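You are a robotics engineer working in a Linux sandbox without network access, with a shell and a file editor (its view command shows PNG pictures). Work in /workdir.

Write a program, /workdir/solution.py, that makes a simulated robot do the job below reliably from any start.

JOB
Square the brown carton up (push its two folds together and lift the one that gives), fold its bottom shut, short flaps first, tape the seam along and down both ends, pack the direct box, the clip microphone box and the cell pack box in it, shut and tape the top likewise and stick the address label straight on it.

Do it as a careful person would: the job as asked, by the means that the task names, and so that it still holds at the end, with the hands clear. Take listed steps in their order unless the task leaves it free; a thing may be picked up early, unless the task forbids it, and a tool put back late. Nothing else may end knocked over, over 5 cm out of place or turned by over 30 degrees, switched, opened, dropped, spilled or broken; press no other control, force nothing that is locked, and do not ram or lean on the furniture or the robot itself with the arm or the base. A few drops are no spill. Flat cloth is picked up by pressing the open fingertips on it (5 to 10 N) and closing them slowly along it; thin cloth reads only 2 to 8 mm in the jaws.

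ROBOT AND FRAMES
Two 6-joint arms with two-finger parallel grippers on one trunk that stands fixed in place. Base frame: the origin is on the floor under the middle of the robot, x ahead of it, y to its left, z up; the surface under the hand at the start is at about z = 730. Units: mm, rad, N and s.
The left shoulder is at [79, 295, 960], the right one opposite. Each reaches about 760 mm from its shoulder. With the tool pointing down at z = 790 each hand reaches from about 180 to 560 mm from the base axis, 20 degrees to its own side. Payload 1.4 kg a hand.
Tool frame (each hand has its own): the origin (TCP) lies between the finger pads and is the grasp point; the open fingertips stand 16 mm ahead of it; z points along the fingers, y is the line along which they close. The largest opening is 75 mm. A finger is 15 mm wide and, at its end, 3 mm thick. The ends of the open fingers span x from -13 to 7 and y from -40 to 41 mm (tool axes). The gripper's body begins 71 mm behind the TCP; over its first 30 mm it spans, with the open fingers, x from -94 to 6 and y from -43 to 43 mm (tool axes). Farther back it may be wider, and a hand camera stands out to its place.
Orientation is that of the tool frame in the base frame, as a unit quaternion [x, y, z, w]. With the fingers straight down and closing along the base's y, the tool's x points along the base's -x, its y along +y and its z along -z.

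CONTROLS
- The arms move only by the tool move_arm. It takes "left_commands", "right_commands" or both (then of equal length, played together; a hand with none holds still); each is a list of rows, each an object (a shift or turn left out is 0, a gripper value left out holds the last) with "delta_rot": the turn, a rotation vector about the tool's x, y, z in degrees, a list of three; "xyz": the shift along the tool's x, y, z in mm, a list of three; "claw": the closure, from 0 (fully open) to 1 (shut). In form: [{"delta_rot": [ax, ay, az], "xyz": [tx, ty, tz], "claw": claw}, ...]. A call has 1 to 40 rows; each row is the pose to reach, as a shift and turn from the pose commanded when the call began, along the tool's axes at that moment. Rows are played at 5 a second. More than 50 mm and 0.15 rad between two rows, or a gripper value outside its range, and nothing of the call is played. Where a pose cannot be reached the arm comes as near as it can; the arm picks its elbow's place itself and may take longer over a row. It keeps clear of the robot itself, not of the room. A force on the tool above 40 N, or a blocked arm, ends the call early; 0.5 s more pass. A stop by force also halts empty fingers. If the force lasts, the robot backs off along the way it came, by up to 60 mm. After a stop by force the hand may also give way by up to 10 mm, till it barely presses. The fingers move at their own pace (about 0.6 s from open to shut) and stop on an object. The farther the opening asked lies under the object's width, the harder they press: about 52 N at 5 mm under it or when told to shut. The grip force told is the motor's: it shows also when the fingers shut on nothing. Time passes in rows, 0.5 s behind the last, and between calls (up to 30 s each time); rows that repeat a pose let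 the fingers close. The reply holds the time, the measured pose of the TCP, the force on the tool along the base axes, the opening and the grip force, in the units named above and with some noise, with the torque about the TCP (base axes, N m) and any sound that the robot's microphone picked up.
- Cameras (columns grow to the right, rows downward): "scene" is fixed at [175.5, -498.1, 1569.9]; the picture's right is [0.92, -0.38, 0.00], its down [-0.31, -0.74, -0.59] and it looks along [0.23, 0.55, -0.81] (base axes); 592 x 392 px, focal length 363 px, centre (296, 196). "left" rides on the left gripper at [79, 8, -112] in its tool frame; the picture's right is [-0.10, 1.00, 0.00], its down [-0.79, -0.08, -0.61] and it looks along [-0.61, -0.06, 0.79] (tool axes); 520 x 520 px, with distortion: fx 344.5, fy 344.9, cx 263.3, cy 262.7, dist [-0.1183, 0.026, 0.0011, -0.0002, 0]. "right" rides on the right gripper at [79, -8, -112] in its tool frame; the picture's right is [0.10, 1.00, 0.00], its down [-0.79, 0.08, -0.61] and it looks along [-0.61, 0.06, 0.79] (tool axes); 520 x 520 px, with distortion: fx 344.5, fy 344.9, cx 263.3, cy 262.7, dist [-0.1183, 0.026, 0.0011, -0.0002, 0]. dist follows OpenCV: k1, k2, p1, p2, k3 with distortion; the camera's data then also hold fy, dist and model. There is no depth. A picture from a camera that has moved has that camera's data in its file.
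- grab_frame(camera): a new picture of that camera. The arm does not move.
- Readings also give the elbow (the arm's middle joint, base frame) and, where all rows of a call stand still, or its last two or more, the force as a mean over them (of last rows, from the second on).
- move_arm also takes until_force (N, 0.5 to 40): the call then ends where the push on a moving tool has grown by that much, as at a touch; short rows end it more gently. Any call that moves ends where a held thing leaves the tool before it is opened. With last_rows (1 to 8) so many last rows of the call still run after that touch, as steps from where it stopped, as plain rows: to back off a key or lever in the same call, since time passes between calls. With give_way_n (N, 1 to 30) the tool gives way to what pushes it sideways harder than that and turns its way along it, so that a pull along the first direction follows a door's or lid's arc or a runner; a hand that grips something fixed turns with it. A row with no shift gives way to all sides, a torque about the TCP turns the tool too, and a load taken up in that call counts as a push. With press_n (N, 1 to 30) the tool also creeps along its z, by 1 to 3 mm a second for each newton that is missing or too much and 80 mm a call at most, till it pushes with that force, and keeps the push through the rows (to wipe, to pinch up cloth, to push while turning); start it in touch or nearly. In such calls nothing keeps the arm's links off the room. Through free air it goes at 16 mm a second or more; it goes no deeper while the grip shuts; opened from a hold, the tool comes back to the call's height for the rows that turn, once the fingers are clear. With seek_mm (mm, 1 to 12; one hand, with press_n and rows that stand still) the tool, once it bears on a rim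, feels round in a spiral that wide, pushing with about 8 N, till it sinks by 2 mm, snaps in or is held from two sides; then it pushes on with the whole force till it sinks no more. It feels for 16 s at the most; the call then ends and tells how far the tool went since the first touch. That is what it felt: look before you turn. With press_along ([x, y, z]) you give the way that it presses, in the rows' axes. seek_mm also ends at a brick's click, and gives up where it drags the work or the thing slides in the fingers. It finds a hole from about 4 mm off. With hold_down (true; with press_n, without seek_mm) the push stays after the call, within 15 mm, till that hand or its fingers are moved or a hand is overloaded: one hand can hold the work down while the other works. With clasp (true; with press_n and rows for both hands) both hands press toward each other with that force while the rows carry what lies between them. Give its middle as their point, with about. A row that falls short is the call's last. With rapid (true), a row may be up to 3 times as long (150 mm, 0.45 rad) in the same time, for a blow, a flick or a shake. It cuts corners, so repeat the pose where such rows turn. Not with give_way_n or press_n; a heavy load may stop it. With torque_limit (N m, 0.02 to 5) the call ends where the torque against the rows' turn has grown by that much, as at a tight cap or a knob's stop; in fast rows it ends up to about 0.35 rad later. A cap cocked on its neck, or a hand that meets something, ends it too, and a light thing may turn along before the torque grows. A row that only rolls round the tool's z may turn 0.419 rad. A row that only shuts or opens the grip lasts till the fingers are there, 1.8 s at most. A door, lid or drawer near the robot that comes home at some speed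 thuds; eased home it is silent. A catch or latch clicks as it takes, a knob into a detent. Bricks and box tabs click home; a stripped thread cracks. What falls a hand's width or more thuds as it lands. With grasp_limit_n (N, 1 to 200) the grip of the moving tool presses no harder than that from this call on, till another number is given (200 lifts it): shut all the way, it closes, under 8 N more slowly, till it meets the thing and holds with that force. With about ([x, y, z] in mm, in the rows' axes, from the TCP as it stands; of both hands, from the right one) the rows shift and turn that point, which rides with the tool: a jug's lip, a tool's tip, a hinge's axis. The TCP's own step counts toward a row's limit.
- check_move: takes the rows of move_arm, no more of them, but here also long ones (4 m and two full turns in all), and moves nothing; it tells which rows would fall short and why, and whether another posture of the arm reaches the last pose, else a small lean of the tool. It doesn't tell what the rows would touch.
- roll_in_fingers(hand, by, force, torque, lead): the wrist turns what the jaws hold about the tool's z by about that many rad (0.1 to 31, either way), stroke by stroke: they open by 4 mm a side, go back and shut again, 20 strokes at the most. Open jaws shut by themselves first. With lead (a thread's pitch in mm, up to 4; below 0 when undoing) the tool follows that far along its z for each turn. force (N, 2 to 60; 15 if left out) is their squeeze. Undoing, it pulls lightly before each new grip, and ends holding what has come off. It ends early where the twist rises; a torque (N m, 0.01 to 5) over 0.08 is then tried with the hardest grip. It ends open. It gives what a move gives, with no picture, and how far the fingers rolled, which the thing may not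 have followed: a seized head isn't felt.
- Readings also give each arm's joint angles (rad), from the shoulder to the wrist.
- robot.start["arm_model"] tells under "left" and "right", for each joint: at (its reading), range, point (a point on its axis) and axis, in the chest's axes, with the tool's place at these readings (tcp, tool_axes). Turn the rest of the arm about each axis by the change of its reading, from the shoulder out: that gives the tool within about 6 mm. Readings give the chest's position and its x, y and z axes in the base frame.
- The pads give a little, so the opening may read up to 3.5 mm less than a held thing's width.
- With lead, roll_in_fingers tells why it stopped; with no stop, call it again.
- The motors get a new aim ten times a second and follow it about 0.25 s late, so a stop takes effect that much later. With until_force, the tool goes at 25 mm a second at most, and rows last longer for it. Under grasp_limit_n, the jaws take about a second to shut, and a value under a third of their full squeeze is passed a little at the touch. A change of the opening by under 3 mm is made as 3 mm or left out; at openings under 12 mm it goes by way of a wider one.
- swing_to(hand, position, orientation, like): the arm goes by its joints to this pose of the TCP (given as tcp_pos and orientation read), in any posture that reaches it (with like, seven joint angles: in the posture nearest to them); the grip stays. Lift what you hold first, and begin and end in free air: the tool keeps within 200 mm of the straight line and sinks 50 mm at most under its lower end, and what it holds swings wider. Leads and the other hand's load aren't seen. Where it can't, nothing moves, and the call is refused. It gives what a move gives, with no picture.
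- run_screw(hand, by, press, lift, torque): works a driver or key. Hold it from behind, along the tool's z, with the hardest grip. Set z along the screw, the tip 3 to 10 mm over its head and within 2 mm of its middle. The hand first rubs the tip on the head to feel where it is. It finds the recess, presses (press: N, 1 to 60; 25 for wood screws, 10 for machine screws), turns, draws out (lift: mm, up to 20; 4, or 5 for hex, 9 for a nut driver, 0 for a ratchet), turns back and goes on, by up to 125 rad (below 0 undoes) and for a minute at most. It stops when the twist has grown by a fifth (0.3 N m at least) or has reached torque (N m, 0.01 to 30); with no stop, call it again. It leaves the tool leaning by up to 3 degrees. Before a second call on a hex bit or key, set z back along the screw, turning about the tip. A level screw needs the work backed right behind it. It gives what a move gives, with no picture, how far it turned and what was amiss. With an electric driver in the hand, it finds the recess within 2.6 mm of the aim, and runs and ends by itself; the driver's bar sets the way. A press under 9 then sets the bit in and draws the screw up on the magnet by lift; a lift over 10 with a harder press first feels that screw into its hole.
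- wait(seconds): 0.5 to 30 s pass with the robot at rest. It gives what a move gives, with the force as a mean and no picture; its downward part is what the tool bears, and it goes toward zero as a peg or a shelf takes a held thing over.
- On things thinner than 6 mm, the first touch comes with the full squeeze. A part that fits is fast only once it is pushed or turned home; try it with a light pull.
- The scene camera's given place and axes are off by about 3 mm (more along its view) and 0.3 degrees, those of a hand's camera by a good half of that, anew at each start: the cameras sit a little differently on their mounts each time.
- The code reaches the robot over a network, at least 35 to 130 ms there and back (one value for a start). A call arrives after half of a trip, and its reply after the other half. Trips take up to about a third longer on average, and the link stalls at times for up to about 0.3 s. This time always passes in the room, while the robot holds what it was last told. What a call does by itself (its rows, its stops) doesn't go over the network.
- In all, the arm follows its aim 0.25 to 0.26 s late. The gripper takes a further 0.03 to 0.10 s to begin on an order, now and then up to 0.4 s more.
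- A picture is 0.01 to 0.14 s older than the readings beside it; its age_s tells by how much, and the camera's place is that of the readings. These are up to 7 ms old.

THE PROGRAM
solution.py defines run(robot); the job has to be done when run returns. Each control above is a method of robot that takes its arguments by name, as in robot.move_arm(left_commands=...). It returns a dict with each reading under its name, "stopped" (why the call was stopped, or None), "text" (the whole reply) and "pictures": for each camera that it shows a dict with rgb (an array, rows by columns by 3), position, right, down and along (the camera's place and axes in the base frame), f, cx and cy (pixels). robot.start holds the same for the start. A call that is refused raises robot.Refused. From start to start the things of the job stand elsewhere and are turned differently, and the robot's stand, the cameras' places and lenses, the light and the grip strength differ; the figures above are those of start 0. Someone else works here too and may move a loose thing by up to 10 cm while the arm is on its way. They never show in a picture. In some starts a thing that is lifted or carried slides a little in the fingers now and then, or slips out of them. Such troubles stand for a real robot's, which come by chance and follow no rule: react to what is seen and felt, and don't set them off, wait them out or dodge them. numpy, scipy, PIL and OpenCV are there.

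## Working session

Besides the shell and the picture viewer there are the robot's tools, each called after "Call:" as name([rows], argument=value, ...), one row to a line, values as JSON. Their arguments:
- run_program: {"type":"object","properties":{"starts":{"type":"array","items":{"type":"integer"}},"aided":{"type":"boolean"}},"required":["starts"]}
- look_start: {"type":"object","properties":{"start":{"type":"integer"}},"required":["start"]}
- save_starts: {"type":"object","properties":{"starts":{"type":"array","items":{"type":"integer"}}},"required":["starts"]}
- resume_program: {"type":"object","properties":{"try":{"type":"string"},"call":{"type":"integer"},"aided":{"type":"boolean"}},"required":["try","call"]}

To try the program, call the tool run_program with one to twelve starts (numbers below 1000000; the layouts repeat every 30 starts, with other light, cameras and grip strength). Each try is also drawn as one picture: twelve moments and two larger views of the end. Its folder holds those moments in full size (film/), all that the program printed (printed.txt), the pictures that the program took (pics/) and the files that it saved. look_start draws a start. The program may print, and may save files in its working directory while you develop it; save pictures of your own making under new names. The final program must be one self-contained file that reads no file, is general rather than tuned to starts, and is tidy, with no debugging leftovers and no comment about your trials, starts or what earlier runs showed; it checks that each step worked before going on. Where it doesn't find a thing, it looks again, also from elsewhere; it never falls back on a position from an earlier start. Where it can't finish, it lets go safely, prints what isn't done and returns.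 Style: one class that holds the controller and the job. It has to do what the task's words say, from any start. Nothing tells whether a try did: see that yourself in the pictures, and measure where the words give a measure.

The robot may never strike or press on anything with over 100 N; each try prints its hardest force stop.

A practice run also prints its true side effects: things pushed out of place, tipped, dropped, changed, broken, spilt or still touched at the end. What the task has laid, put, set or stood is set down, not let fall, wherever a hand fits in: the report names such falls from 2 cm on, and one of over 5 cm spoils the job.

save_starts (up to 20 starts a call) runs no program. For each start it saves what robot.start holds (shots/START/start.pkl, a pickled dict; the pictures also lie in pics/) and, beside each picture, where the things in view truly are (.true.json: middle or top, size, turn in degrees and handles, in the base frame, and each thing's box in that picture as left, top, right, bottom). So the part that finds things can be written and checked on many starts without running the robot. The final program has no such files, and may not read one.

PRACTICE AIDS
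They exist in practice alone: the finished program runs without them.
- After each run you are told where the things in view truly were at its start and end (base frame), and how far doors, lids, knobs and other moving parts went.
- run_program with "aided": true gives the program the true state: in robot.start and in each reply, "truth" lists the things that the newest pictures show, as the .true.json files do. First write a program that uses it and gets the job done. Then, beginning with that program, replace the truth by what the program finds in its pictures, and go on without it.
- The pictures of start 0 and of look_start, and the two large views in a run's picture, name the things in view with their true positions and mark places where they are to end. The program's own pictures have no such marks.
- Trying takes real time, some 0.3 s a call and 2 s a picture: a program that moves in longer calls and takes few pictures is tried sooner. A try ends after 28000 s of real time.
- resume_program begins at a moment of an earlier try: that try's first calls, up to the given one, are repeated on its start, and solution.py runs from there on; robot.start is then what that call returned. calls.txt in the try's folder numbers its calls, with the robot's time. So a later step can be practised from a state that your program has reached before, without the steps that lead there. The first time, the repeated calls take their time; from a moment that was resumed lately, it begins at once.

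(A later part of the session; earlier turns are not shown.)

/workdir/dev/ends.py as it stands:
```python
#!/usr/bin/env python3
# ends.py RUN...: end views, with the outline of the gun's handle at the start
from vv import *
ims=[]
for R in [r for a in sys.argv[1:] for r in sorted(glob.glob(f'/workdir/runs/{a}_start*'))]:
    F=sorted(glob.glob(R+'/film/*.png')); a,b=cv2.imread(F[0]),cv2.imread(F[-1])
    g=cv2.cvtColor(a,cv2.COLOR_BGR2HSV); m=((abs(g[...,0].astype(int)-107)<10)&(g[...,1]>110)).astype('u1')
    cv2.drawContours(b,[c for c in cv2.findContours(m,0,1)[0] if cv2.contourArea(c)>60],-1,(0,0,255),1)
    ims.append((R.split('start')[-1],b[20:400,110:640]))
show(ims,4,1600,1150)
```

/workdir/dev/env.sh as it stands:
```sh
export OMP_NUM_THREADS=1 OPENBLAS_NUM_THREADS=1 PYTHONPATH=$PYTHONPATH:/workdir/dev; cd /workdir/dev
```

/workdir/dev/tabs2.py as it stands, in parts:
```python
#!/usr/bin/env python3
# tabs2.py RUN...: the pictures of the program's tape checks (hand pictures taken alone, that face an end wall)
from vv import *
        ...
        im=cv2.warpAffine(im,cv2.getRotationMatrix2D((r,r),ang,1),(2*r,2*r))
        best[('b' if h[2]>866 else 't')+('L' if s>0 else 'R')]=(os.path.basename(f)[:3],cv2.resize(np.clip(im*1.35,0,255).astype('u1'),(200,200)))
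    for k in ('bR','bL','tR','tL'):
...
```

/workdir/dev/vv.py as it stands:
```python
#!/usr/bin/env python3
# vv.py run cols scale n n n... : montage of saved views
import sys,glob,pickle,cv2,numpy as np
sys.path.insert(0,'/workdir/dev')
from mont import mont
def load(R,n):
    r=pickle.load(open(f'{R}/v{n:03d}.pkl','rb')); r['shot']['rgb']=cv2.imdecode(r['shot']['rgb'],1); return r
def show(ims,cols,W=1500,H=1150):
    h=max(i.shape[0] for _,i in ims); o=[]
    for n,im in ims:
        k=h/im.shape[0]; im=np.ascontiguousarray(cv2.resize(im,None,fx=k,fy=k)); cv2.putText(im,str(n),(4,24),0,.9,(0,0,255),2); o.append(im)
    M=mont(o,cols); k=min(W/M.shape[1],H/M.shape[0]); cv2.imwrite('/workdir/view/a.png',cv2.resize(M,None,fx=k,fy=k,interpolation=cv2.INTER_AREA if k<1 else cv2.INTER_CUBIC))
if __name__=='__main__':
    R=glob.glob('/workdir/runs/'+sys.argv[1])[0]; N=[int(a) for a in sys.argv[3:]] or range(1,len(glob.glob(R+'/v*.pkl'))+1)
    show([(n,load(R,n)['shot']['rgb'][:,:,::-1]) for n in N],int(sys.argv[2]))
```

View /workdir/view/ends.png

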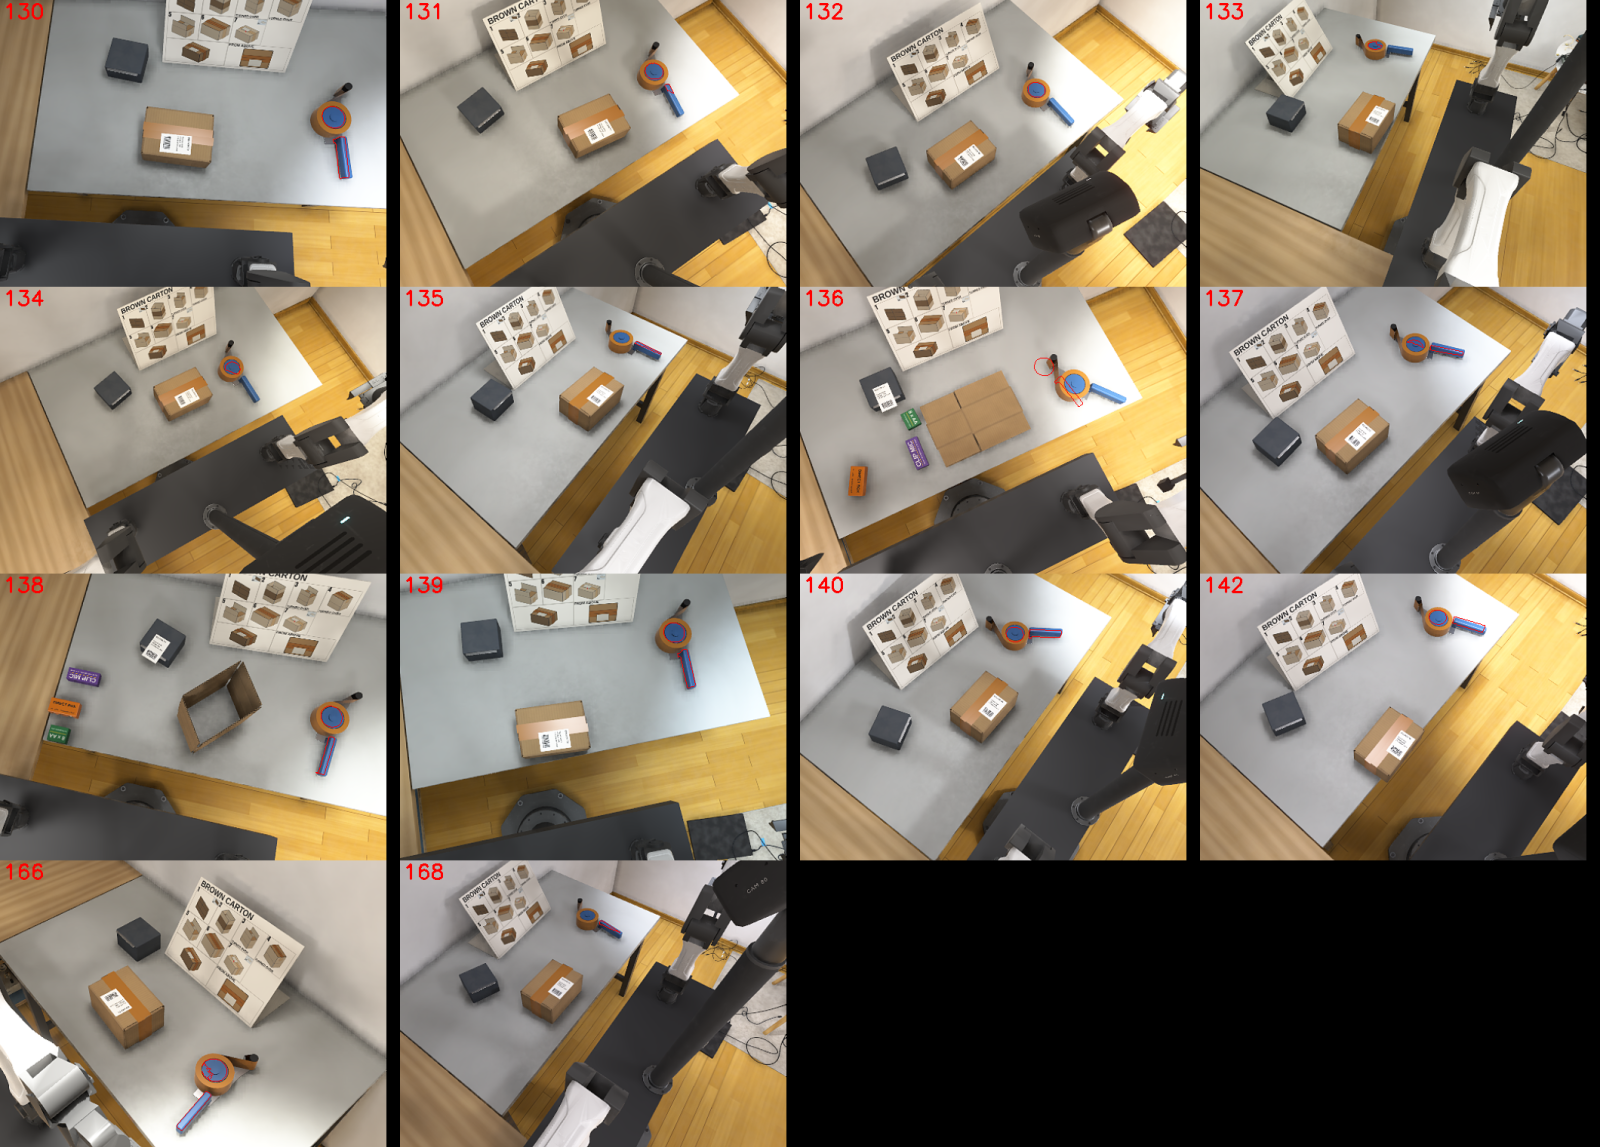

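View /workdir/view/a.png

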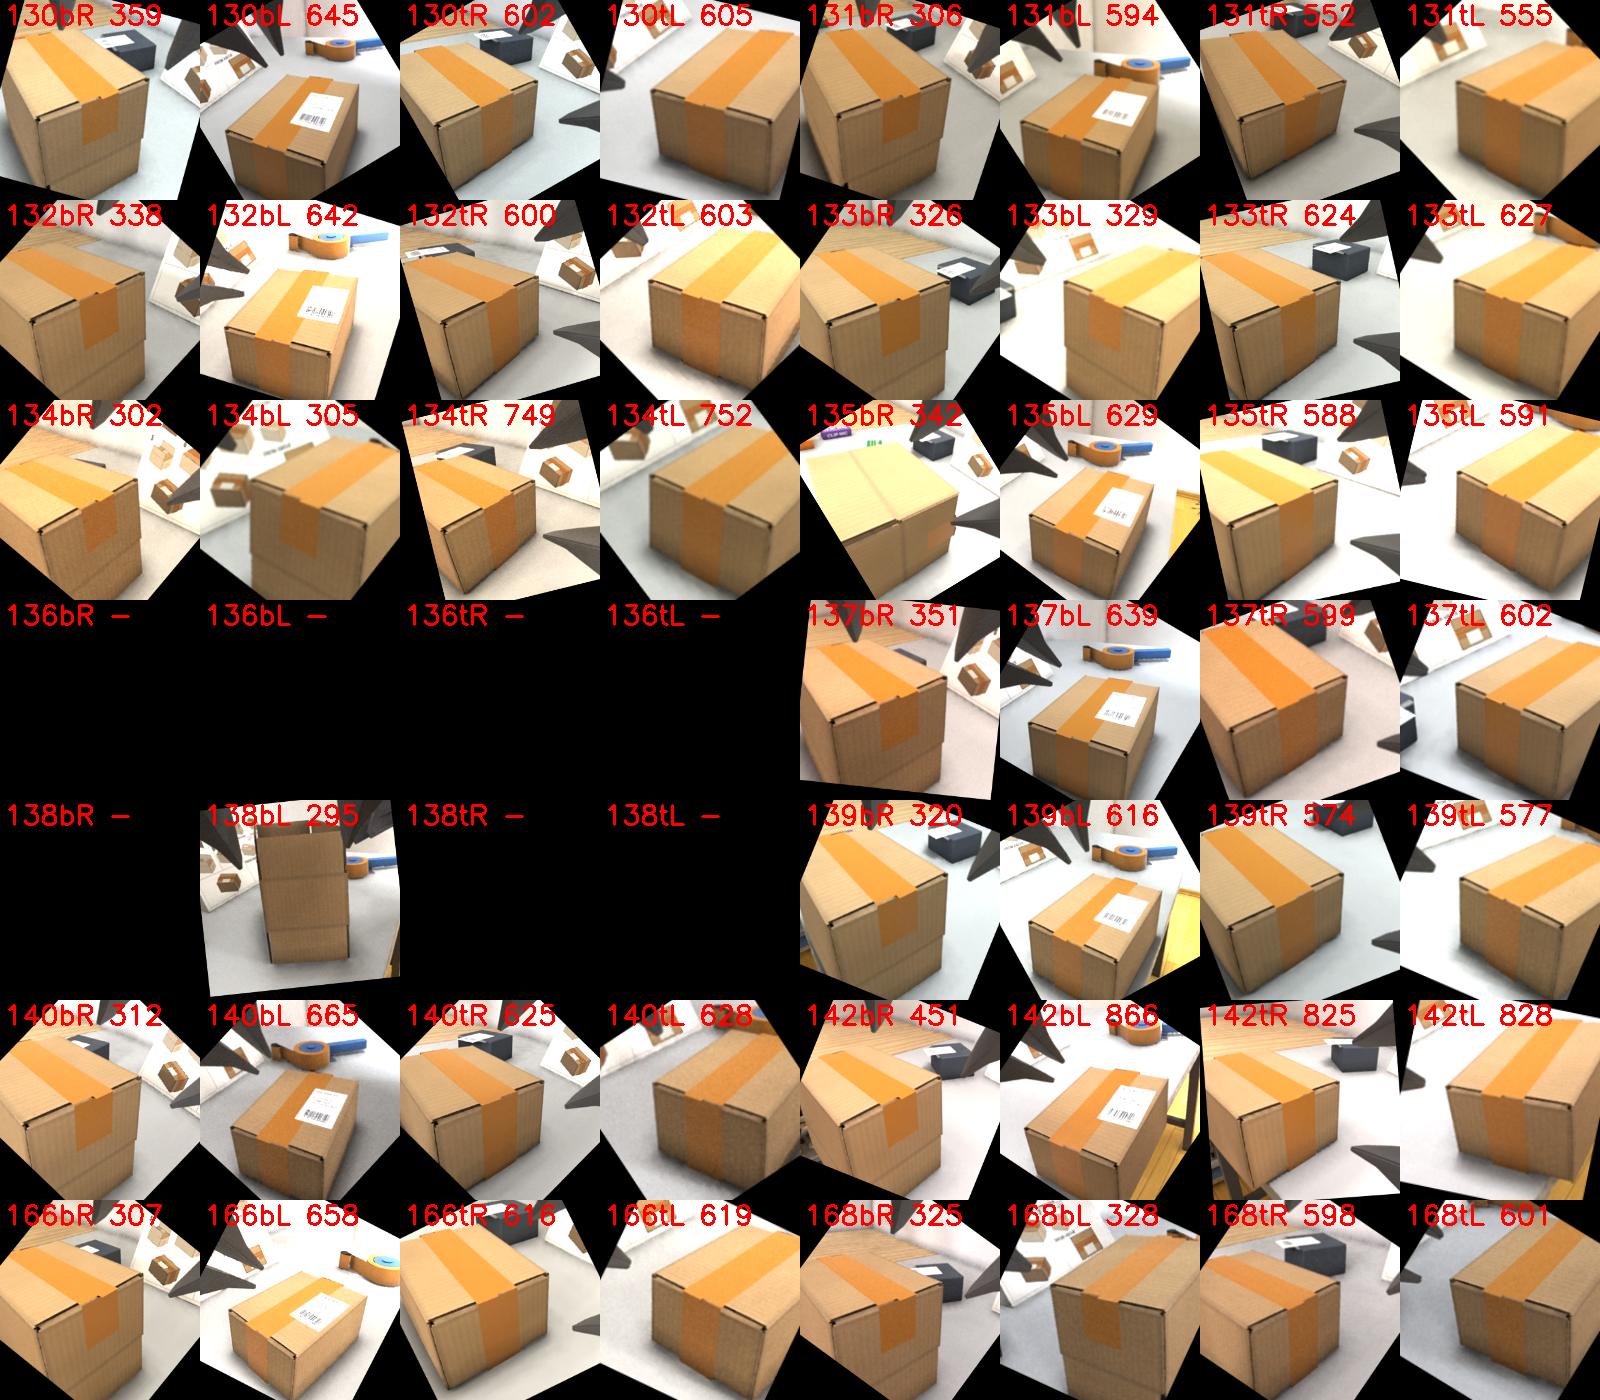

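Call:
run_program(starts=[144,145,146,147,148,149,150,151,152,153,154,155])

```text
start 144: the program ran to its end; ended at 1274 s after 677 calls; force stops 0; side effects: none; picture: runs/106_start144/film.png
truly, at the start (base frame, mm): direct box middle [474.0, 73.0, 748.0], turned -100.0 degrees; brown carton inside top [444.0, -314.0, 803.0], turned -106.0 degrees; clip microphone box middle [369.0, -133.0, 746.0], turned -138.0 degrees; cell pack box middle [483.0, -44.0, 745.0], turned -140.0 degrees; address label middle [683.0, -33.0, 805.0], turned -101.0 degrees; brown carton back bottom flap middle [364.0, -437.0, 741.0], turned to 0.0 degrees (shut 90.0, open 0.0); brown carton front bottom flap middle [404.0, -302.0, 732.0], turned to 0.0 degrees (shut 90.0, open 0.0); brown carton back wall middle [447.0, -461.0, 741.0], turned to 178.0 degrees (shut 90.0, open 0.0); brown carton left bottom flap middle [416.0, -275.0, 738.0], turned to 0.0 degrees (shut 90.0, open 0.0); brown carton left wall middle [495.0, -298.0, 738.0], turned to 2.0 degrees (shut 90.0, open 0.0); brown carton back top flap middle [530.0, -485.0, 741.0], turned to 0.0 degrees (shut 90.0, open 0.0); brown carton front top flap middle [570.0, -351.0, 732.0], turned to 0.0 degrees (shut 90.0, open 0.0); brown carton left top flap middle [574.0, -321.0, 738.0], turned to 0.0 degrees (shut 90.0, open 0.0); blue tape gun middle [564.0, -597.0, 759.0], turned 17.0 degrees
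truly, at the end (base frame, mm): brown carton middle [499.0, -132.0, 782.0], turned -93.0 degrees; address label middle [390.0, -128.0, 835.0], turned 177.0 degrees
truly, parts that move: brown carton back bottom flap turns from 90 (shut) to 0 (open) degrees: 0 at the start, -1.4 to 90.3 on the way, 90 at the end; brown carton front bottom flap turns from 90 (shut) to 0 (open) degrees: 0 at the start, 0 to 90.3 on the way, 90 at the end; brown carton back wall turns from 90 (shut) to 0 (open) degrees: 178 at the start, 45 to 178 on the way, 91.8 at the end; brown carton left bottom flap turns from 90 (shut) to 0 (open) degrees: 0 at the start, -0.1 to 148.5 on the way, 89.7 at the end; brown carton left wall turns from 90 (shut) to 0 (open) degrees: 2 at the start, 2 to 135 on the way, 88.2 at the end; brown carton back top flap turns from 90 (shut) to 0 (open) degrees: 0 at the start, -0.4 to 90.3 on the way, 90.3 at the end; brown carton front top flap turns from 90 (shut) to 0 (open) degrees: 0 at the start, -1.4 to 90.3 on the way, 90.2 at the end; brown carton left top flap turns from 90 (shut) to 0 (open) degrees: 0 at the start, -71.9 to 147.5 on the way, 90 at the end
Trying to pack the boxes: the left arm finds no free way.
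The label is 0 degrees off the line of the seam.
The carton is packed, shut, taped and labelled.

start 145: the program ran to its end; ended at 1218 s after 630 calls; force stops 0; side effects: none; picture: runs/106_start145/film.png
truly, at the start (base frame, mm): brown carton middle [438.0, -186.0, 732.0], turned -90.0 degrees; direct box middle [419.0, 144.0, 748.0], turned -176.0 degrees; brown carton inside top [393.0, -186.0, 803.0], turned -90.0 degrees; clip microphone box middle [376.0, 4.0, 746.0], turned 80.0 degrees; cell pack box middle [495.0, 60.0, 745.0], turned -84.0 degrees; address label middle [621.0, 4.0, 805.0], turned -90.0 degrees; brown carton front bottom flap middle [352.0, -186.0, 732.0], turned to 0.0 degrees (shut 90.0, open 0.0); brown carton left bottom flap middle [356.0, -156.0, 738.0], turned to 0.0 degrees (shut 90.0, open 0.0); brown carton back bottom flap middle [352.0, -326.0, 741.0], turned to 0.0 degrees (shut 90.0, open 0.0); brown carton left wall middle [438.0, -156.0, 738.0], turned to 2.0 degrees (shut 90.0, open 0.0); brown carton back wall middle [438.0, -326.0, 741.0], turned to 178.0 degrees (shut 90.0, open 0.0); brown carton left top flap middle [520.0, -156.0, 738.0], turned to 0.0 degrees (shut 90.0, open 0.0); brown carton front top flap middle [524.0, -186.0, 732.0], turned to 0.0 degrees (shut 90.0, open 0.0); brown carton back top flap middle [524.0, -326.0, 741.0], turned to 0.0 degrees (shut 90.0, open 0.0); blue tape gun middle [462.0, -572.0, 759.0], turned 10.0 degrees; label feeder middle [659.0, 4.0, 767.0], turned -90.0 degrees
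truly, at the end (base frame, mm): brown carton middle [519.0, -122.0, 782.0], turned -89.0 degrees; address label middle [413.0, -126.0, 835.0], turned -178.0 degrees
truly, parts that move: brown carton front bottom flap turns from 90 (shut) to 0 (open) degrees: 0 at the start, 0 to 90.3 on the way, 90 at the end; brown carton left bottom flap turns from 90 (shut) to 0 (open) degrees: 0 at the start, 0 to 148.8 on the way, 89.7 at the end; brown carton back bottom flap turns from 90 (shut) to 0 (open) degrees: 0 at the start, -1.5 to 90.3 on the way, 90 at the end; brown carton left wall turns from 90 (shut) to 0 (open) degrees: 2 at the start, 2 to 135 on the way, 88.3 at the end; brown carton back wall turns from 90 (shut) to 0 (open) degrees: 178 at the start, 45 to 178 on the way, 91.7 at the end; brown carton left top flap turns from 90 (shut) to 0 (open) degrees: 0 at the start, -74.8 to 147.4 on the way, 90 at the end; brown carton front top flap turns from 90 (shut) to 0 (open) degrees: 0 at the start, -1.4 to 90.3 on the way, 90.2 at the end; brown carton back top flap turns from 90 (shut) to 0 (open) degrees: 0 at the start, 0 to 90.3 on the way, 90.3 at the end
The label is 0 degrees off the line of the seam.
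The carton is packed, shut, taped and labelled.

start 146: the program ran to its end; ended at 1324 s after 723 calls; force stops 0; side effects: none; picture: runs/106_start146/film.png
truly, at the start (base frame, mm): direct box middle [537.0, 230.0, 748.0], turned 113.0 degrees; brown carton inside top [499.0, -74.0, 803.0], turned -150.0 degrees; clip microphone box middle [434.0, 133.0, 746.0], turned 83.0 degrees; cell pack box middle [343.0, 98.0, 745.0], turned 126.0 degrees; address label middle [621.0, 104.0, 805.0], turned -90.0 degrees; brown carton back bottom flap middle [357.0, -108.0, 741.0], turned to 0.0 degrees (shut 90.0, open 0.0); brown carton right bottom flap middle [333.0, -126.0, 734.0], turned to -0.0 degrees (shut 90.0, open 0.0); brown carton back wall middle [400.0, -182.0, 741.0], turned to 178.0 degrees (shut 90.0, open 0.0); brown carton right wall middle [374.0, -198.0, 734.0], turned to 2.0 degrees (shut 90.0, open 0.0); brown carton back top flap middle [443.0, -257.0, 741.0], turned to 0.0 degrees (shut 90.0, open 0.0); brown carton front bottom flap middle [478.0, -38.0, 732.0], turned to 0.0 degrees (shut 90.0, open 0.0); brown carton left bottom flap middle [506.0, -26.0, 738.0], turned to 0.0 degrees (shut 90.0, open 0.0); brown carton left wall middle [547.0, -97.0, 738.0], turned to 2.0 degrees (shut 90.0, open 0.0); brown carton front top flap middle [564.0, -187.0, 732.0], turned to 0.0 degrees (shut 90.0, open 0.0); brown carton left top flap middle [588.0, -169.0, 738.0], turned to 0.0 degrees (shut 90.0, open 0.0); label feeder middle [659.0, 104.0, 767.0], turned -90.0 degrees
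truly, at the end (base frame, mm): brown carton middle [518.0, -102.0, 782.0], turned -91.0 degrees; address label middle [408.0, -108.0, 835.0], turned -179.0 degrees
truly, parts that move: brown carton back bottom flap turns from 90 (shut) to 0 (open) degrees: 0 at the start, -1.5 to 90.3 on the way, 90 at the end; brown carton right bottom flap turns from 90 (shut) to 0 (open) degrees: -0 at the start, -0 to 148.4 on the way, 89.7 at the end; brown carton back wall turns from 90 (shut) to 0 (open) degrees: 178 at the start, 45 to 178 on the way, 91.7 at the end; brown carton right wall turns from 90 (shut) to 0 (open) degrees: 2 at the start, 2 to 135 on the way, 88.3 at the end; brown carton back top flap turns from 90 (shut) to 0 (open) degrees: 0 at the start, -0.2 to 90.3 on the way, 90.3 at the end; brown carton front bottom flap turns from 90 (shut) to 0 (open) degrees: 0 at the start, 0 to 90.3 on the way, 90 at the end; brown carton left bottom flap turns from 90 (shut) to 0 (open) degrees: 0 at the start, 0 to 148.3 on the way, 89.7 at the end; brown carton left wall turns from 90 (shut) to 0 (open) degrees: 2 at the start, 2 to 135 on the way, 88.3 at the end
Trying to pack the boxes: a move was stopped: stopped in row 4 (left hand): the held thing left the tool; the commanded pose is now the measured one.
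Trying to shut and tape the top: the tape has a gap.
The label is 0 degrees off the line of the seam.
The carton is packed, shut, taped and labelled.

start 147: the program ran to its end; ended at 1155 s after 614 calls; force stops 0; side effects: none; picture: runs/106_start147/film.png
truly, at the start (base frame, mm): brown carton middle [447.0, -117.0, 732.0], turned -104.0 degrees; direct box middle [542.0, 82.0, 748.0], turned -2.0 degrees; brown carton inside top [404.0, -106.0, 803.0], turned -104.0 degrees; clip microphone box middle [369.0, 103.0, 746.0], turned -163.0 degrees; cell pack box middle [496.0, 206.0, 745.0], turned -123.0 degrees; address label middle [673.0, 110.0, 805.0], turned -94.0 degrees; brown carton back bottom flap middle [330.0, -232.0, 741.0], turned to 0.0 degrees (shut 90.0, open 0.0); brown carton front bottom flap middle [363.0, -96.0, 732.0], turned to 0.0 degrees (shut 90.0, open 0.0); brown carton left bottom flap middle [374.0, -68.0, 738.0], turned to 0.0 degrees (shut 90.0, open 0.0); brown carton back wall middle [414.0, -252.0, 741.0], turned to 178.0 degrees (shut 90.0, open 0.0); brown carton left wall middle [454.0, -87.0, 738.0], turned to 2.0 degrees (shut 90.0, open 0.0); brown carton back top flap middle [498.0, -273.0, 741.0], turned to 0.0 degrees (shut 90.0, open 0.0); brown carton front top flap middle [531.0, -137.0, 732.0], turned to 0.0 degrees (shut 90.0, open 0.0); brown carton left top flap middle [535.0, -107.0, 738.0], turned to 0.0 degrees (shut 90.0, open 0.0); label feeder middle [711.0, 108.0, 767.0], turned -94.0 degrees; blue tape gun middle [569.0, -487.0, 759.0], turned 4.0 degrees
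truly, at the end (base frame, mm): brown carton middle [512.0, -132.0, 782.0], turned -95.0 degrees; address label middle [401.0, -129.0, 835.0], turned 177.0 degrees
truly, parts that move: brown carton back bottom flap turns from 90 (shut) to 0 (open) degrees: 0 at the start, -1.4 to 90.3 on the way, 90 at the end; brown carton front bottom flap turns from 90 (shut) to 0 (open) degrees: 0 at the start, 0 to 90.3 on the way, 90 at the end; brown carton left bottom flap turns from 90 (shut) to 0 (open) degrees: 0 at the start, 0 to 148.4 on the way, 89.7 at the end; brown carton back wall turns from 90 (shut) to 0 (open) degrees: 178 at the start, 45 to 178 on the way, 91.9 at the end; brown carton left wall turns from 90 (shut) to 0 (open) degrees: 2 at the start, 2 to 135 on the way, 88.1 at the end; brown carton back top flap turns from 90 (shut) to 0 (open) degrees: 0 at the start, -0.1 to 90.3 on the way, 90.2 at the end; brown carton front top flap turns from 90 (shut) to 0 (open) degrees: 0 at the start, -1.4 to 90.3 on the way, 90.2 at the end; brown carton left top flap turns from 90 (shut) to 0 (open) degrees: 0 at the start, -73.1 to 146.7 on the way, 89.9 at the end
The label is 0 degrees off the line of the seam.
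The carton is packed, shut, taped and labelled.

start 148: the program ran to its end; ended at 1080 s after 577 calls; force stops 0; side effects: none; picture: runs/106_start148/film.png
truly, at the start (base frame, mm): brown carton middle [438.0, -36.0, 732.0], turned -90.0 degrees; direct box middle [417.0, 293.0, 748.0], turned 174.0 degrees; brown carton inside top [393.0, -36.0, 803.0], turned -90.0 degrees; clip microphone box middle [318.0, 138.0, 746.0], turned 94.0 degrees; cell pack box middle [456.0, 139.0, 745.0], turned 41.0 degrees; address label middle [621.0, 154.0, 805.0], turned -90.0 degrees; brown carton front bottom flap middle [352.0, -36.0, 732.0], turned to 0.0 degrees (shut 90.0, open 0.0); brown carton back bottom flap middle [352.0, -176.0, 741.0], turned to 0.0 degrees (shut 90.0, open 0.0); brown carton left bottom flap middle [356.0, -6.0, 738.0], turned to 0.0 degrees (shut 90.0, open 0.0); brown carton back wall middle [438.0, -176.0, 741.0], turned to 178.0 degrees (shut 90.0, open 0.0); brown carton left wall middle [438.0, -6.0, 738.0], turned to 2.0 degrees (shut 90.0, open 0.0); brown carton left top flap middle [520.0, -6.0, 738.0], turned to 0.0 degrees (shut 90.0, open 0.0); brown carton front top flap middle [524.0, -36.0, 732.0], turned to 0.0 degrees (shut 90.0, open 0.0); brown carton back top flap middle [524.0, -176.0, 741.0], turned to 0.0 degrees (shut 90.0, open 0.0); blue tape gun middle [462.0, -422.0, 759.0], turned 10.0 degrees; label feeder middle [659.0, 154.0, 767.0], turned -90.0 degrees
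truly, at the end (base frame, mm): brown carton middle [505.0, -128.0, 782.0], turned -95.0 degrees; address label middle [395.0, -123.0, 835.0], turned 176.0 degrees
truly, parts that move: brown carton front bottom flap turns from 90 (shut) to 0 (open) degrees: 0 at the start, 0 to 90.4 on the way, 90 at the end; brown carton back bottom flap turns from 90 (shut) to 0 (open) degrees: 0 at the start, -1.4 to 90.4 on the way, 90 at the end; brown carton left bottom flap turns from 90 (shut) to 0 (open) degrees: 0 at the start, 0 to 149.8 on the way, 89.8 at the end; brown carton back wall turns from 90 (shut) to 0 (open) degrees: 178 at the start, 45 to 178 on the way, 91.7 at the end; brown carton left wall turns from 90 (shut) to 0 (open) degrees: 2 at the start, 2 to 135 on the way, 88.3 at the end; brown carton left top flap turns from 90 (shut) to 0 (open) degrees: 0 at the start, -74 to 147.6 on the way, 90 at the end; brown carton front top flap turns from 90 (shut) to 0 (open) degrees: 0 at the start, -1.5 to 90.3 on the way, 90.2 at the end; brown carton back top flap turns from 90 (shut) to 0 (open) degrees: 0 at the start, 0 to 90.4 on the way, 90.3 at the end
The label is 0 degrees off the line of the seam.
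The carton is packed, shut, taped and labelled.

start 149: the program ran to its end; ended at 1157 s after 633 calls; force stops 0; side effects: none; picture: runs/106_start149/film.png
truly, at the start (base frame, mm): direct box middle [431.0, 33.0, 748.0], turned 121.0 degrees; brown carton inside top [486.0, -177.0, 803.0], turned -114.0 degrees; clip microphone box middle [359.0, 146.0, 746.0], turned 18.0 degrees; cell pack box middle [484.0, 197.0, 745.0], turned -159.0 degrees; address label middle [715.0, 49.0, 805.0], turned -62.0 degrees; brown carton front bottom flap middle [448.0, -160.0, 732.0], turned to 0.0 degrees (shut 90.0, open 0.0); brown carton left bottom flap middle [464.0, -134.0, 738.0], turned to 0.0 degrees (shut 90.0, open 0.0); brown carton back bottom flap middle [390.0, -288.0, 741.0], turned to 0.0 degrees (shut 90.0, open 0.0); brown carton right bottom flap middle [382.0, -317.0, 734.0], turned to -0.0 degrees (shut 90.0, open 0.0); brown carton left wall middle [539.0, -168.0, 738.0], turned to 2.0 degrees (shut 90.0, open 0.0); brown carton back wall middle [469.0, -323.0, 741.0], turned to 178.0 degrees (shut 90.0, open 0.0); brown carton left top flap middle [614.0, -202.0, 738.0], turned to 0.0 degrees (shut 90.0, open 0.0); brown carton front top flap middle [605.0, -231.0, 732.0], turned to 0.0 degrees (shut 90.0, open 0.0); brown carton back top flap middle [548.0, -359.0, 741.0], turned to 0.0 degrees (shut 90.0, open 0.0)
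truly, at the end (base frame, mm): brown carton middle [503.0, -137.0, 782.0], turned -94.0 degrees; address label middle [393.0, -137.0, 835.0], turned 176.0 degrees
truly, parts that move: brown carton front bottom flap turns from 90 (shut) to 0 (open) degrees: 0 at the start, 0 to 90.4 on the way, 90 at the end; brown carton left bottom flap turns from 90 (shut) to 0 (open) degrees: 0 at the start, 0 to 149.7 on the way, 89.7 at the end; brown carton back bottom flap turns from 90 (shut) to 0 (open) degrees: 0 at the start, -1.4 to 90.4 on the way, 90 at the end; brown carton right bottom flap turns from 90 (shut) to 0 (open) degrees: -0 at the start, -0 to 147.2 on the way, 89.8 at the end; brown carton left wall turns from 90 (shut) to 0 (open) degrees: 2 at the start, 2 to 135 on the way, 88.3 at the end; brown carton back wall turns from 90 (shut) to 0 (open) degrees: 178 at the start, 45 to 178 on the way, 91.7 at the end; brown carton left top flap turns from 90 (shut) to 0 (open) degrees: 0 at the start, -74.2 to 147.8 on the way, 90 at the end; brown carton front top flap turns from 90 (shut) to 0 (open) degrees: 0 at the start, -1.4 to 90.3 on the way, 90.3 at the end
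The label is 0 degrees off the line of the seam.
The carton is packed, shut, taped and labelled.

start 150: the program ran to its end; ended at 1545 s after 831 calls; force stops 1, the hardest at 40 N; side effects: none; picture: runs/106_start150/film.png
truly, at the start (base frame, mm): brown carton middle [420.0, -101.0, 732.0], turned -88.0 degrees; direct box middle [346.0, 303.0, 748.0], turned -24.0 degrees; brown carton inside top [375.0, -103.0, 803.0], turned -88.0 degrees; clip microphone box middle [342.0, 172.0, 746.0], turned -60.0 degrees; cell pack box middle [452.0, 90.0, 745.0], turned -5.0 degrees; address label middle [499.0, 265.0, 805.0], turned -63.0 degrees; brown carton left bottom flap middle [336.0, -74.0, 738.0], turned to 0.0 degrees (shut 90.0, open 0.0); brown carton front bottom flap middle [333.0, -104.0, 732.0], turned to 0.0 degrees (shut 90.0, open 0.0); label feeder middle [533.0, 282.0, 767.0], turned -63.0 degrees; brown carton left wall middle [419.0, -71.0, 738.0], turned to 2.0 degrees (shut 90.0, open 0.0); brown carton back bottom flap middle [337.0, -244.0, 741.0], turned to 0.0 degrees (shut 90.0, open 0.0); brown carton left top flap middle [501.0, -69.0, 738.0], turned to 0.0 degrees (shut 90.0, open 0.0); brown carton back wall middle [424.0, -241.0, 741.0], turned to 178.0 degrees (shut 90.0, open 0.0); brown carton front top flap middle [506.0, -99.0, 732.0], turned to 0.0 degrees (shut 90.0, open 0.0); brown carton back top flap middle [510.0, -239.0, 741.0], turned to 0.0 degrees (shut 90.0, open 0.0)
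truly, at the end (base frame, mm): brown carton middle [499.0, -142.0, 782.0], turned -95.0 degrees; address label middle [393.0, -135.0, 835.0], turned 177.0 degrees
truly, parts that move: brown carton left bottom flap turns from 90 (shut) to 0 (open) degrees: 0 at the start, 0 to 149.4 on the way, 89.7 at the end; brown carton front bottom flap turns from 90 (shut) to 0 (open) degrees: 0 at the start, 0 to 90.4 on the way, 90 at the end; brown carton left wall turns from 90 (shut) to 0 (open) degrees: 2 at the start, 2 to 135 on the way, 88.3 at the end; brown carton back bottom flap turns from 90 (shut) to 0 (open) degrees: 0 at the start, -1.4 to 90.3 on the way, 90 at the end; brown carton left top flap turns from 90 (shut) to 0 (open) degrees: 0 at the start, -73.2 to 148 on the way, 90 at the end; brown carton back wall turns from 90 (shut) to 0 (open) degrees: 178 at the start, 45 to 178 on the way, 91.7 at the end; brown carton front top flap turns from 90 (shut) to 0 (open) degrees: 0 at the start, -1.5 to 90.3 on the way, 90.3 at the end; brown carton back top flap turns from 90 (shut) to 0 (open) degrees: 0 at the start, -0.2 to 90.3 on the way, 90.3 at the end
Trying to make room: a move was stopped: stopped in row 5 (right hand): the held thing left the tool; the commanded pose is now the measured one.
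Trying to make room: a move was stopped: stopped in row 5 (left hand): the held thing left the tool; the commanded pose is now the measured one.
Trying to shut and tape the top: a move was stopped: stopped in row 7 (right hand): the held thing left the tool; the commanded pose is now the measured one.
Trying to shut and tape the top: a move was stopped: stopped in row 6 (right hand): the held thing left the tool; the commanded pose is now the measured one.
Trying to shut and tape the top: a move was stopped: stopped in row 22 (right hand): the held thing left the tool; the commanded pose is now the measured one.
Trying to shut and tape the top: the gun has slid in the fingers.
Trying to shut and tape the top: a move was stopped: stopped in row 1 (right hand): the force on the tool passed its limit at 40 N (the readings are from after the stop); the commanded pose is now the measured one.
The label is 2 degrees off the line of the seam.
The carton is packed, shut, taped and labelled.

start 151: the program ran to its end; ended at 1196 s after 619 calls; force stops 0; side effects: none; picture: runs/106_start151/film.png
truly, at the start (base frame, mm): brown carton middle [422.0, -107.0, 732.0], turned 0.0 degrees; direct box middle [501.0, 58.0, 748.0], turned -10.0 degrees; brown carton inside top [422.0, -151.0, 803.0], turned 0.0 degrees; clip microphone box middle [306.0, 127.0, 746.0], turned -127.0 degrees; cell pack box middle [489.0, 185.0, 745.0], turned -161.0 degrees; address label middle [644.0, 152.0, 805.0], turned -113.0 degrees; brown carton left bottom flap middle [392.0, -189.0, 738.0], turned to 0.0 degrees (shut 90.0, open 0.0); brown carton left wall middle [392.0, -107.0, 738.0], turned to 2.0 degrees (shut 90.0, open 0.0); brown carton front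 bottom flap middle [423.0, -193.0, 732.0], turned to 0.0 degrees (shut 90.0, open 0.0); brown carton left top flap middle [392.0, -24.0, 738.0], turned to 0.0 degrees (shut 90.0, open 0.0); brown carton front top flap middle [422.0, -20.0, 732.0], turned to 0.0 degrees (shut 90.0, open 0.0); brown carton back bottom flap middle [562.0, -193.0, 741.0], turned to 0.0 degrees (shut 90.0, open 0.0); brown carton back wall middle [562.0, -106.0, 741.0], turned to 178.0 degrees (shut 90.0, open 0.0); brown carton back top flap middle [562.0, -20.0, 741.0], turned to 0.0 degrees (shut 90.0, open 0.0); blue tape gun middle [462.0, -462.0, 759.0], turned 31.0 degrees; carton leaflet middle [765.0, -215.0, 863.0], turned -89.0 degrees
truly, at the end (base frame, mm): brown carton middle [509.0, -129.0, 782.0], turned -93.0 degrees; address label middle [400.0, -126.0, 835.0], turned 180.0 degrees
truly, parts that move: brown carton left bottom flap turns from 90 (shut) to 0 (open) degrees: 0 at the start, 0 to 148.8 on the way, 89.7 at the end; brown carton left wall turns from 90 (shut) to 0 (open) degrees: 2 at the start, 2 to 135 on the way, 88.3 at the end; brown carton front bottom flap turns from 90 (shut) to 0 (open) degrees: 0 at the start, 0 to 90.3 on the way, 90 at the end; brown carton left top flap turns from 90 (shut) to 0 (open) degrees: 0 at the start, -74.1 to 147.2 on the way, 90 at the end; brown carton front top flap turns from 90 (shut) to 0 (open) degrees: 0 at the start, -1.5 to 90.3 on the way, 90.3 at the end; brown carton back bottom flap turns from 90 (shut) to 0 (open) degrees: 0 at the start, -1.4 to 90.4 on the way, 90 at the end; brown carton back wall turns from 90 (shut) to 0 (open) degrees: 178 at the start, 45 to 178 on the way, 91.7 at the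 end; brown carton back top flap turns from 90 (shut) to 0 (open) degrees: 0 at the start, 0 to 90.3 on the way, 90 at the end
The label is 1 degrees off the line of the seam.
The carton is packed, shut, taped and labelled.

start 152: the program ran to its end; ended at 1556 s after 862 calls; force stops 2, the hardest at 45 N; side effects: none; picture: runs/106_start152/film.png
truly, at the start (base frame, mm): brown carton middle [375.0, -211.0, 732.0], turned 63.0 degrees; direct box middle [496.0, 145.0, 748.0], turned -172.0 degrees; brown carton inside top [414.0, -232.0, 803.0], turned 63.0 degrees; clip microphone box middle [360.0, 142.0, 746.0], turned 49.0 degrees; cell pack box middle [607.0, -166.0, 745.0], turned 123.0 degrees; address label middle [635.0, 45.0, 805.0], turned -108.0 degrees; brown carton left top flap middle [287.0, -200.0, 738.0], turned to 0.0 degrees (shut 90.0, open 0.0); brown carton front top flap middle [298.0, -172.0, 732.0], turned to 0.0 degrees (shut 90.0, open 0.0); brown carton left wall middle [361.0, -238.0, 738.0], turned to 2.0 degrees (shut 90.0, open 0.0); brown carton back top flap middle [362.0, -47.0, 741.0], turned to 0.0 degrees (shut 90.0, open 0.0); brown carton back wall middle [439.0, -87.0, 741.0], turned to 178.0 degrees (shut 90.0, open 0.0); brown carton left bottom flap middle [434.0, -276.0, 738.0], turned to 0.0 degrees (shut 90.0, open 0.0); brown carton front bottom flap middle [451.0, -251.0, 732.0], turned to 0.0 degrees (shut 90.0, open 0.0); brown carton back bottom flap middle [515.0, -127.0, 741.0], turned to 0.0 degrees (shut 90.0, open 0.0)
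truly, at the end (base frame, mm): brown carton middle [488.0, -143.0, 782.0], turned -95.0 degrees; address label middle [376.0, -133.0, 835.0], turned 175.0 degrees
truly, parts that move: brown carton left top flap turns from 90 (shut) to 0 (open) degrees: 0 at the start, -71.7 to 148.6 on the way, 90.1 at the end; brown carton front top flap turns from 90 (shut) to 0 (open) degrees: 0 at the start, -1.5 to 90.3 on the way, 90.2 at the end; brown carton left wall turns from 90 (shut) to 0 (open) degrees: 2 at the start, 2 to 135 on the way, 89.8 at the end; brown carton back top flap turns from 90 (shut) to 0 (open) degrees: 0 at the start, 0 to 90.3 on the way, 90.3 at the end; brown carton back wall turns from 90 (shut) to 0 (open) degrees: 178 at the start, 45 to 178 on the way, 90.2 at the end; brown carton left bottom flap turns from 90 (shut) to 0 (open) degrees: 0 at the start, 0 to 149.7 on the way, 89.7 at the end; brown carton front bottom flap turns from 90 (shut) to 0 (open) degrees: 0 at the start, 0 to 90.4 on the way, 90 at the end; brown carton back bottom flap turns from 90 (shut) to 0 (open) degrees: 0 at the start, -1.4 to 90.3 on the way, 90 at the end
Trying to shut and tape the bottom: a move was stopped: stopped in row 11 (right hand): the held thing left the tool; the commanded pose is now the measured one.
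Trying to pack the boxes: a move was stopped: stopped in row 6 (left hand): the held thing left the tool; the commanded pose is now the measured one.
The label is 0 degrees off the line of the seam.
Trying to put the tape gun back: a move was stopped: stopped in row 5 (right hand): the held thing left the tool; the commanded pose is now the measured one.
Trying to put the tape gun back: a move was stopped: stopped in row 4 (right hand): the force on the tool passed its limit at 45 N (the readings are from after the stop); the commanded pose is now the measured one.
Trying to put the tape gun back: a move was stopped: stopped in row 3 (right hand): the force on the tool passed its limit at 44 N (the readings are from after the stop); the commanded pose is now the measured one.
The carton is packed, shut, taped and labelled.

start 153: the program ran to its end; ended at 1195 s after 616 calls; force stops 0; side effects: none; picture: runs/106_start153/film.png
truly, at the start (base frame, mm): brown carton middle [538.0, -136.0, 732.0], turned -90.0 degrees; direct box middle [518.0, 104.0, 748.0], turned -93.0 degrees; brown carton inside top [493.0, -136.0, 803.0], turned -90.0 degrees; clip microphone box middle [439.0, 157.0, 746.0], turned -106.0 degrees; cell pack box middle [594.0, 23.0, 745.0], turned -115.0 degrees; address label middle [721.0, 54.0, 805.0], turned -90.0 degrees; brown carton left bottom flap middle [456.0, -106.0, 738.0], turned to 0.0 degrees (shut 90.0, open 0.0); brown carton front bottom flap middle [452.0, -136.0, 732.0], turned to 0.0 degrees (shut 90.0, open 0.0); brown carton back bottom flap middle [452.0, -276.0, 741.0], turned to 0.0 degrees (shut 90.0, open 0.0); brown carton left wall middle [538.0, -106.0, 738.0], turned to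 2.0 degrees (shut 90.0, open 0.0); brown carton back wall middle [538.0, -276.0, 741.0], turned to 178.0 degrees (shut 90.0, open 0.0); brown carton left top flap middle [620.0, -106.0, 738.0], turned to 0.0 degrees (shut 90.0, open 0.0); brown carton front top flap middle [624.0, -136.0, 732.0], turned to 0.0 degrees (shut 90.0, open 0.0); brown carton back top flap middle [624.0, -276.0, 741.0], turned to 0.0 degrees (shut 90.0, open 0.0)
truly, at the end (base frame, mm): brown carton middle [502.0, -149.0, 782.0], turned -95.0 degrees; address label middle [393.0, -146.0, 835.0], turned 175.0 degrees
truly, parts that move: brown carton left bottom flap turns from 90 (shut) to 0 (open) degrees: 0 at the start, 0 to 149.4 on the way, 89.7 at the end; brown carton front bottom flap turns from 90 (shut) to 0 (open) degrees: 0 at the start, 0 to 90.3 on the way, 90 at the end; brown carton back bottom flap turns from 90 (shut) to 0 (open) degrees: 0 at the start, -1.4 to 90.4 on the way, 90 at the end; brown carton left wall turns from 90 (shut) to 0 (open) degrees: 2 at the start, 2 to 135 on the way, 88.3 at the end; brown carton back wall turns from 90 (shut) to 0 (open) degrees: 178 at the start, 45 to 178 on the way, 91.7 at the end; brown carton left top flap turns from 90 (shut) to 0 (open) degrees: 0 at the start, -71.9 to 147.9 on the way, 90 at the end; brown carton front top flap turns from 90 (shut) to 0 (open) degrees: 0 at the start, -1.5 to 90.3 on the way, 90.3 at the end; brown carton back top flap turns from 90 (shut) to 0 (open) degrees: 0 at the start, -0.1 to 90 on the way, 90 at the end
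The label is 0 degrees off the line of the seam.
The carton is packed, shut, taped and labelled.

start 154: the program ran to its end; ended at 1264 s after 532 calls; force stops 0; side effects: none; picture: runs/106_start154/film.png
truly, at the start (base frame, mm): brown carton middle [385.0, -168.0, 732.0], turned -61.0 degrees; direct box middle [538.0, 72.0, 748.0], turned 164.0 degrees; brown carton inside top [346.0, -190.0, 803.0], turned -61.0 degrees; clip microphone box middle [357.0, 216.0, 746.0], turned 148.0 degrees; cell pack box middle [626.0, -163.0, 745.0], turned 32.0 degrees; address label middle [643.0, 101.0, 805.0], turned -101.0 degrees; brown carton left bottom flap middle [299.0, -181.0, 738.0], turned to 0.0 degrees (shut 90.0, open 0.0); brown carton front bottom flap middle [310.0, -210.0, 732.0], turned to 0.0 degrees (shut 90.0, open 0.0); brown carton left wall middle [371.0, -142.0, 738.0], turned to 2.0 degrees (shut 90.0, open 0.0); brown carton left top flap middle [443.0, -102.0, 738.0], turned to 0.0 degrees (shut 90.0, open 0.0); brown carton back bottom flap middle [376.0, -332.0, 741.0], turned to 0.0 degrees (shut 90.0, open 0.0); brown carton front top flap middle [461.0, -127.0, 732.0], turned to 0.0 degrees (shut 90.0, open 0.0); brown carton back wall middle [452.0, -291.0, 741.0], turned to 178.0 degrees (shut 90.0, open 0.0); brown carton back top flap middle [528.0, -250.0, 741.0], turned to 0.0 degrees (shut 90.0, open 0.0)
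truly, at the end (base frame, mm): brown carton middle [437.0, 22.0, 732.0], turned -87.0 degrees; direct box middle [345.0, 349.0, 748.0], turned -180.0 degrees; brown carton inside top [393.0, 20.0, 803.0], turned -87.0 degrees; clip microphone box middle [357.0, 216.0, 746.0], turned 148.0 degrees; cell pack box middle [468.0, 351.0, 745.0], turned -180.0 degrees; address label middle [643.0, 101.0, 805.0], turned -101.0 degrees
truly, parts that move: brown carton left bottom flap turns from 90 (shut) to 0 (open) degrees: 0 at the start, 0 to 0 on the way, 0 at the end; brown carton front bottom flap turns from 90 (shut) to 0 (open) degrees: 0 at the start, 0 to 0 on the way, 0 at the end; brown carton left wall turns from 90 (shut) to 0 (open) degrees: 2 at the start, 2 to 96.6 on the way, 41.4 at the end; brown carton left top flap turns from 90 (shut) to 0 (open) degrees: 0 at the start, 0 to 0.7 on the way, 0.7 at the end; brown carton back bottom flap turns from 90 (shut) to 0 (open) degrees: 0 at the start, 0 to 0 on the way, 0 at the end; brown carton front top flap turns from 90 (shut) to 0 (open) degrees: 0 at the start, 0 to 0.1 on the way, 0.1 at the end; brown carton back wall turns from 90 (shut) to 0 (open) degrees: 178 at the start, 83.4 to 178 on the way, 138.6 at the end; brown carton back top flap turns from 90 (shut) to 0 (open) degrees: 0 at the start, 0 to 0 on the way, 0 at the end
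Trying to square the carton: the carton is not to be seen.
Trying to square the carton: the carton is not to be seen.
Trying to square the carton: the carton is not to be seen.
Trying to square the carton: the carton is not to be seen.
Trying to square the carton: the carton is not to be seen.
Trying to square the carton: the carton is not to be seen.
Trying to square the carton: the carton is not to be seen.
Trying to square the carton: the carton is not to be seen.
Trying to square the carton: the carton is not to be seen.
Trying to square the carton: the carton is not to be seen.
Not done: square the carton; shut and tape the bottom; turn the carton upright; pack the boxes; shut and tape the top; stick the label on.

start 155: the program ran to its end; ended at 1165 s after 624 calls; force stops 0; side effects: none; picture: runs/106_start155/film.png
truly, at the start (base frame, mm): direct box middle [407.0, 251.0, 748.0], turned -124.0 degrees; brown carton inside top [412.0, -170.0, 803.0], turned -96.0 degrees; clip microphone box middle [346.0, 73.0, 746.0], turned -77.0 degrees; cell pack box middle [552.0, 100.0, 745.0], turned 179.0 degrees; address label middle [651.0, 95.0, 805.0], turned -86.0 degrees; brown carton left bottom flap middle [378.0, -137.0, 738.0], turned to 0.0 degrees (shut 90.0, open 0.0); brown carton front bottom flap middle [371.0, -166.0, 732.0], turned to 0.0 degrees (shut 90.0, open 0.0); brown carton left wall middle [460.0, -145.0, 738.0], turned to 2.0 degrees (shut 90.0, open 0.0); brown carton back bottom flap middle [356.0, -305.0, 741.0], turned to 0.0 degrees (shut 90.0, open 0.0); brown carton back wall middle [442.0, -314.0, 741.0], turned to 178.0 degrees (shut 90.0, open 0.0); brown carton left top flap middle [542.0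, -154.0, 738.0], turned to 0.0 degrees (shut 90.0, open 0.0); brown carton front top flap middle [543.0, -184.0, 732.0], turned to 0.0 degrees (shut 90.0, open 0.0); brown carton back top flap middle [528.0, -323.0, 741.0], turned to 0.0 degrees (shut 90.0, open 0.0)
truly, at the end (base frame, mm): brown carton middle [516.0, -122.0, 782.0], turned -88.0 degrees; address label middle [407.0, -130.0, 835.0], turned -178.0 degrees
truly, parts that move: brown carton left bottom flap turns from 90 (shut) to 0 (open) degrees: 0 at the start, 0 to 148.3 on the way, 89.7 at the end; brown carton front bottom flap turns from 90 (shut) to 0 (open) degrees: 0 at the start, 0 to 90.3 on the way, 90 at the end; brown carton left wall turns from 90 (shut) to 0 (open) degrees: 2 at the start, 2 to 135 on the way, 88.3 at the end; brown carton back bottom flap turns from 90 (shut) to 0 (open) degrees: 0 at the start, -1.5 to 90.3 on the way, 90.1 at the end; brown carton back wall turns from 90 (shut) to 0 (open) degrees: 178 at the start, 45 to 178 on the way, 91.7 at the end; brown carton left top flap turns from 90 (shut) to 0 (open) degrees: 0 at the start, -74.7 to 147.5 on the way, 90 at the end; brown carton front top flap turns from 90 (shut) to 0 (open) degrees: 0 at the start, -1.5 to 90.4 on the way, 90.3 at the end; brown carton back top flap turns from 90 (shut) to 0 (open) degrees: 0 at the start, 0 to 90.3 on the way, 90.3 at the end
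The label is 0 degrees off the line of the seam.
The carton is packed, shut, taped and labelled.
```

```bash
. /workdir/dev/env.sh; python3 ends.py 106; cp ../view/a.png ../view/ends.png
python3 - <<'EOF'
s=open('tabs2.py').read()
s=s.replace("best[('b' if h[2]>866 else 't')+('L' if s>0 else 'R')]=(","key=('b' if h[2]>866 else 't')+('L' if s>0 else 'R')\n        if key[0]=='b' and ((key in best and 'bL' in best) or 'tR' in best and 'bL' in best): continue\n        best[key]=(")
open('tabs2.py','w').write(s)
EOF
python3 tabs2.py 106
```

```text
(no output)
```

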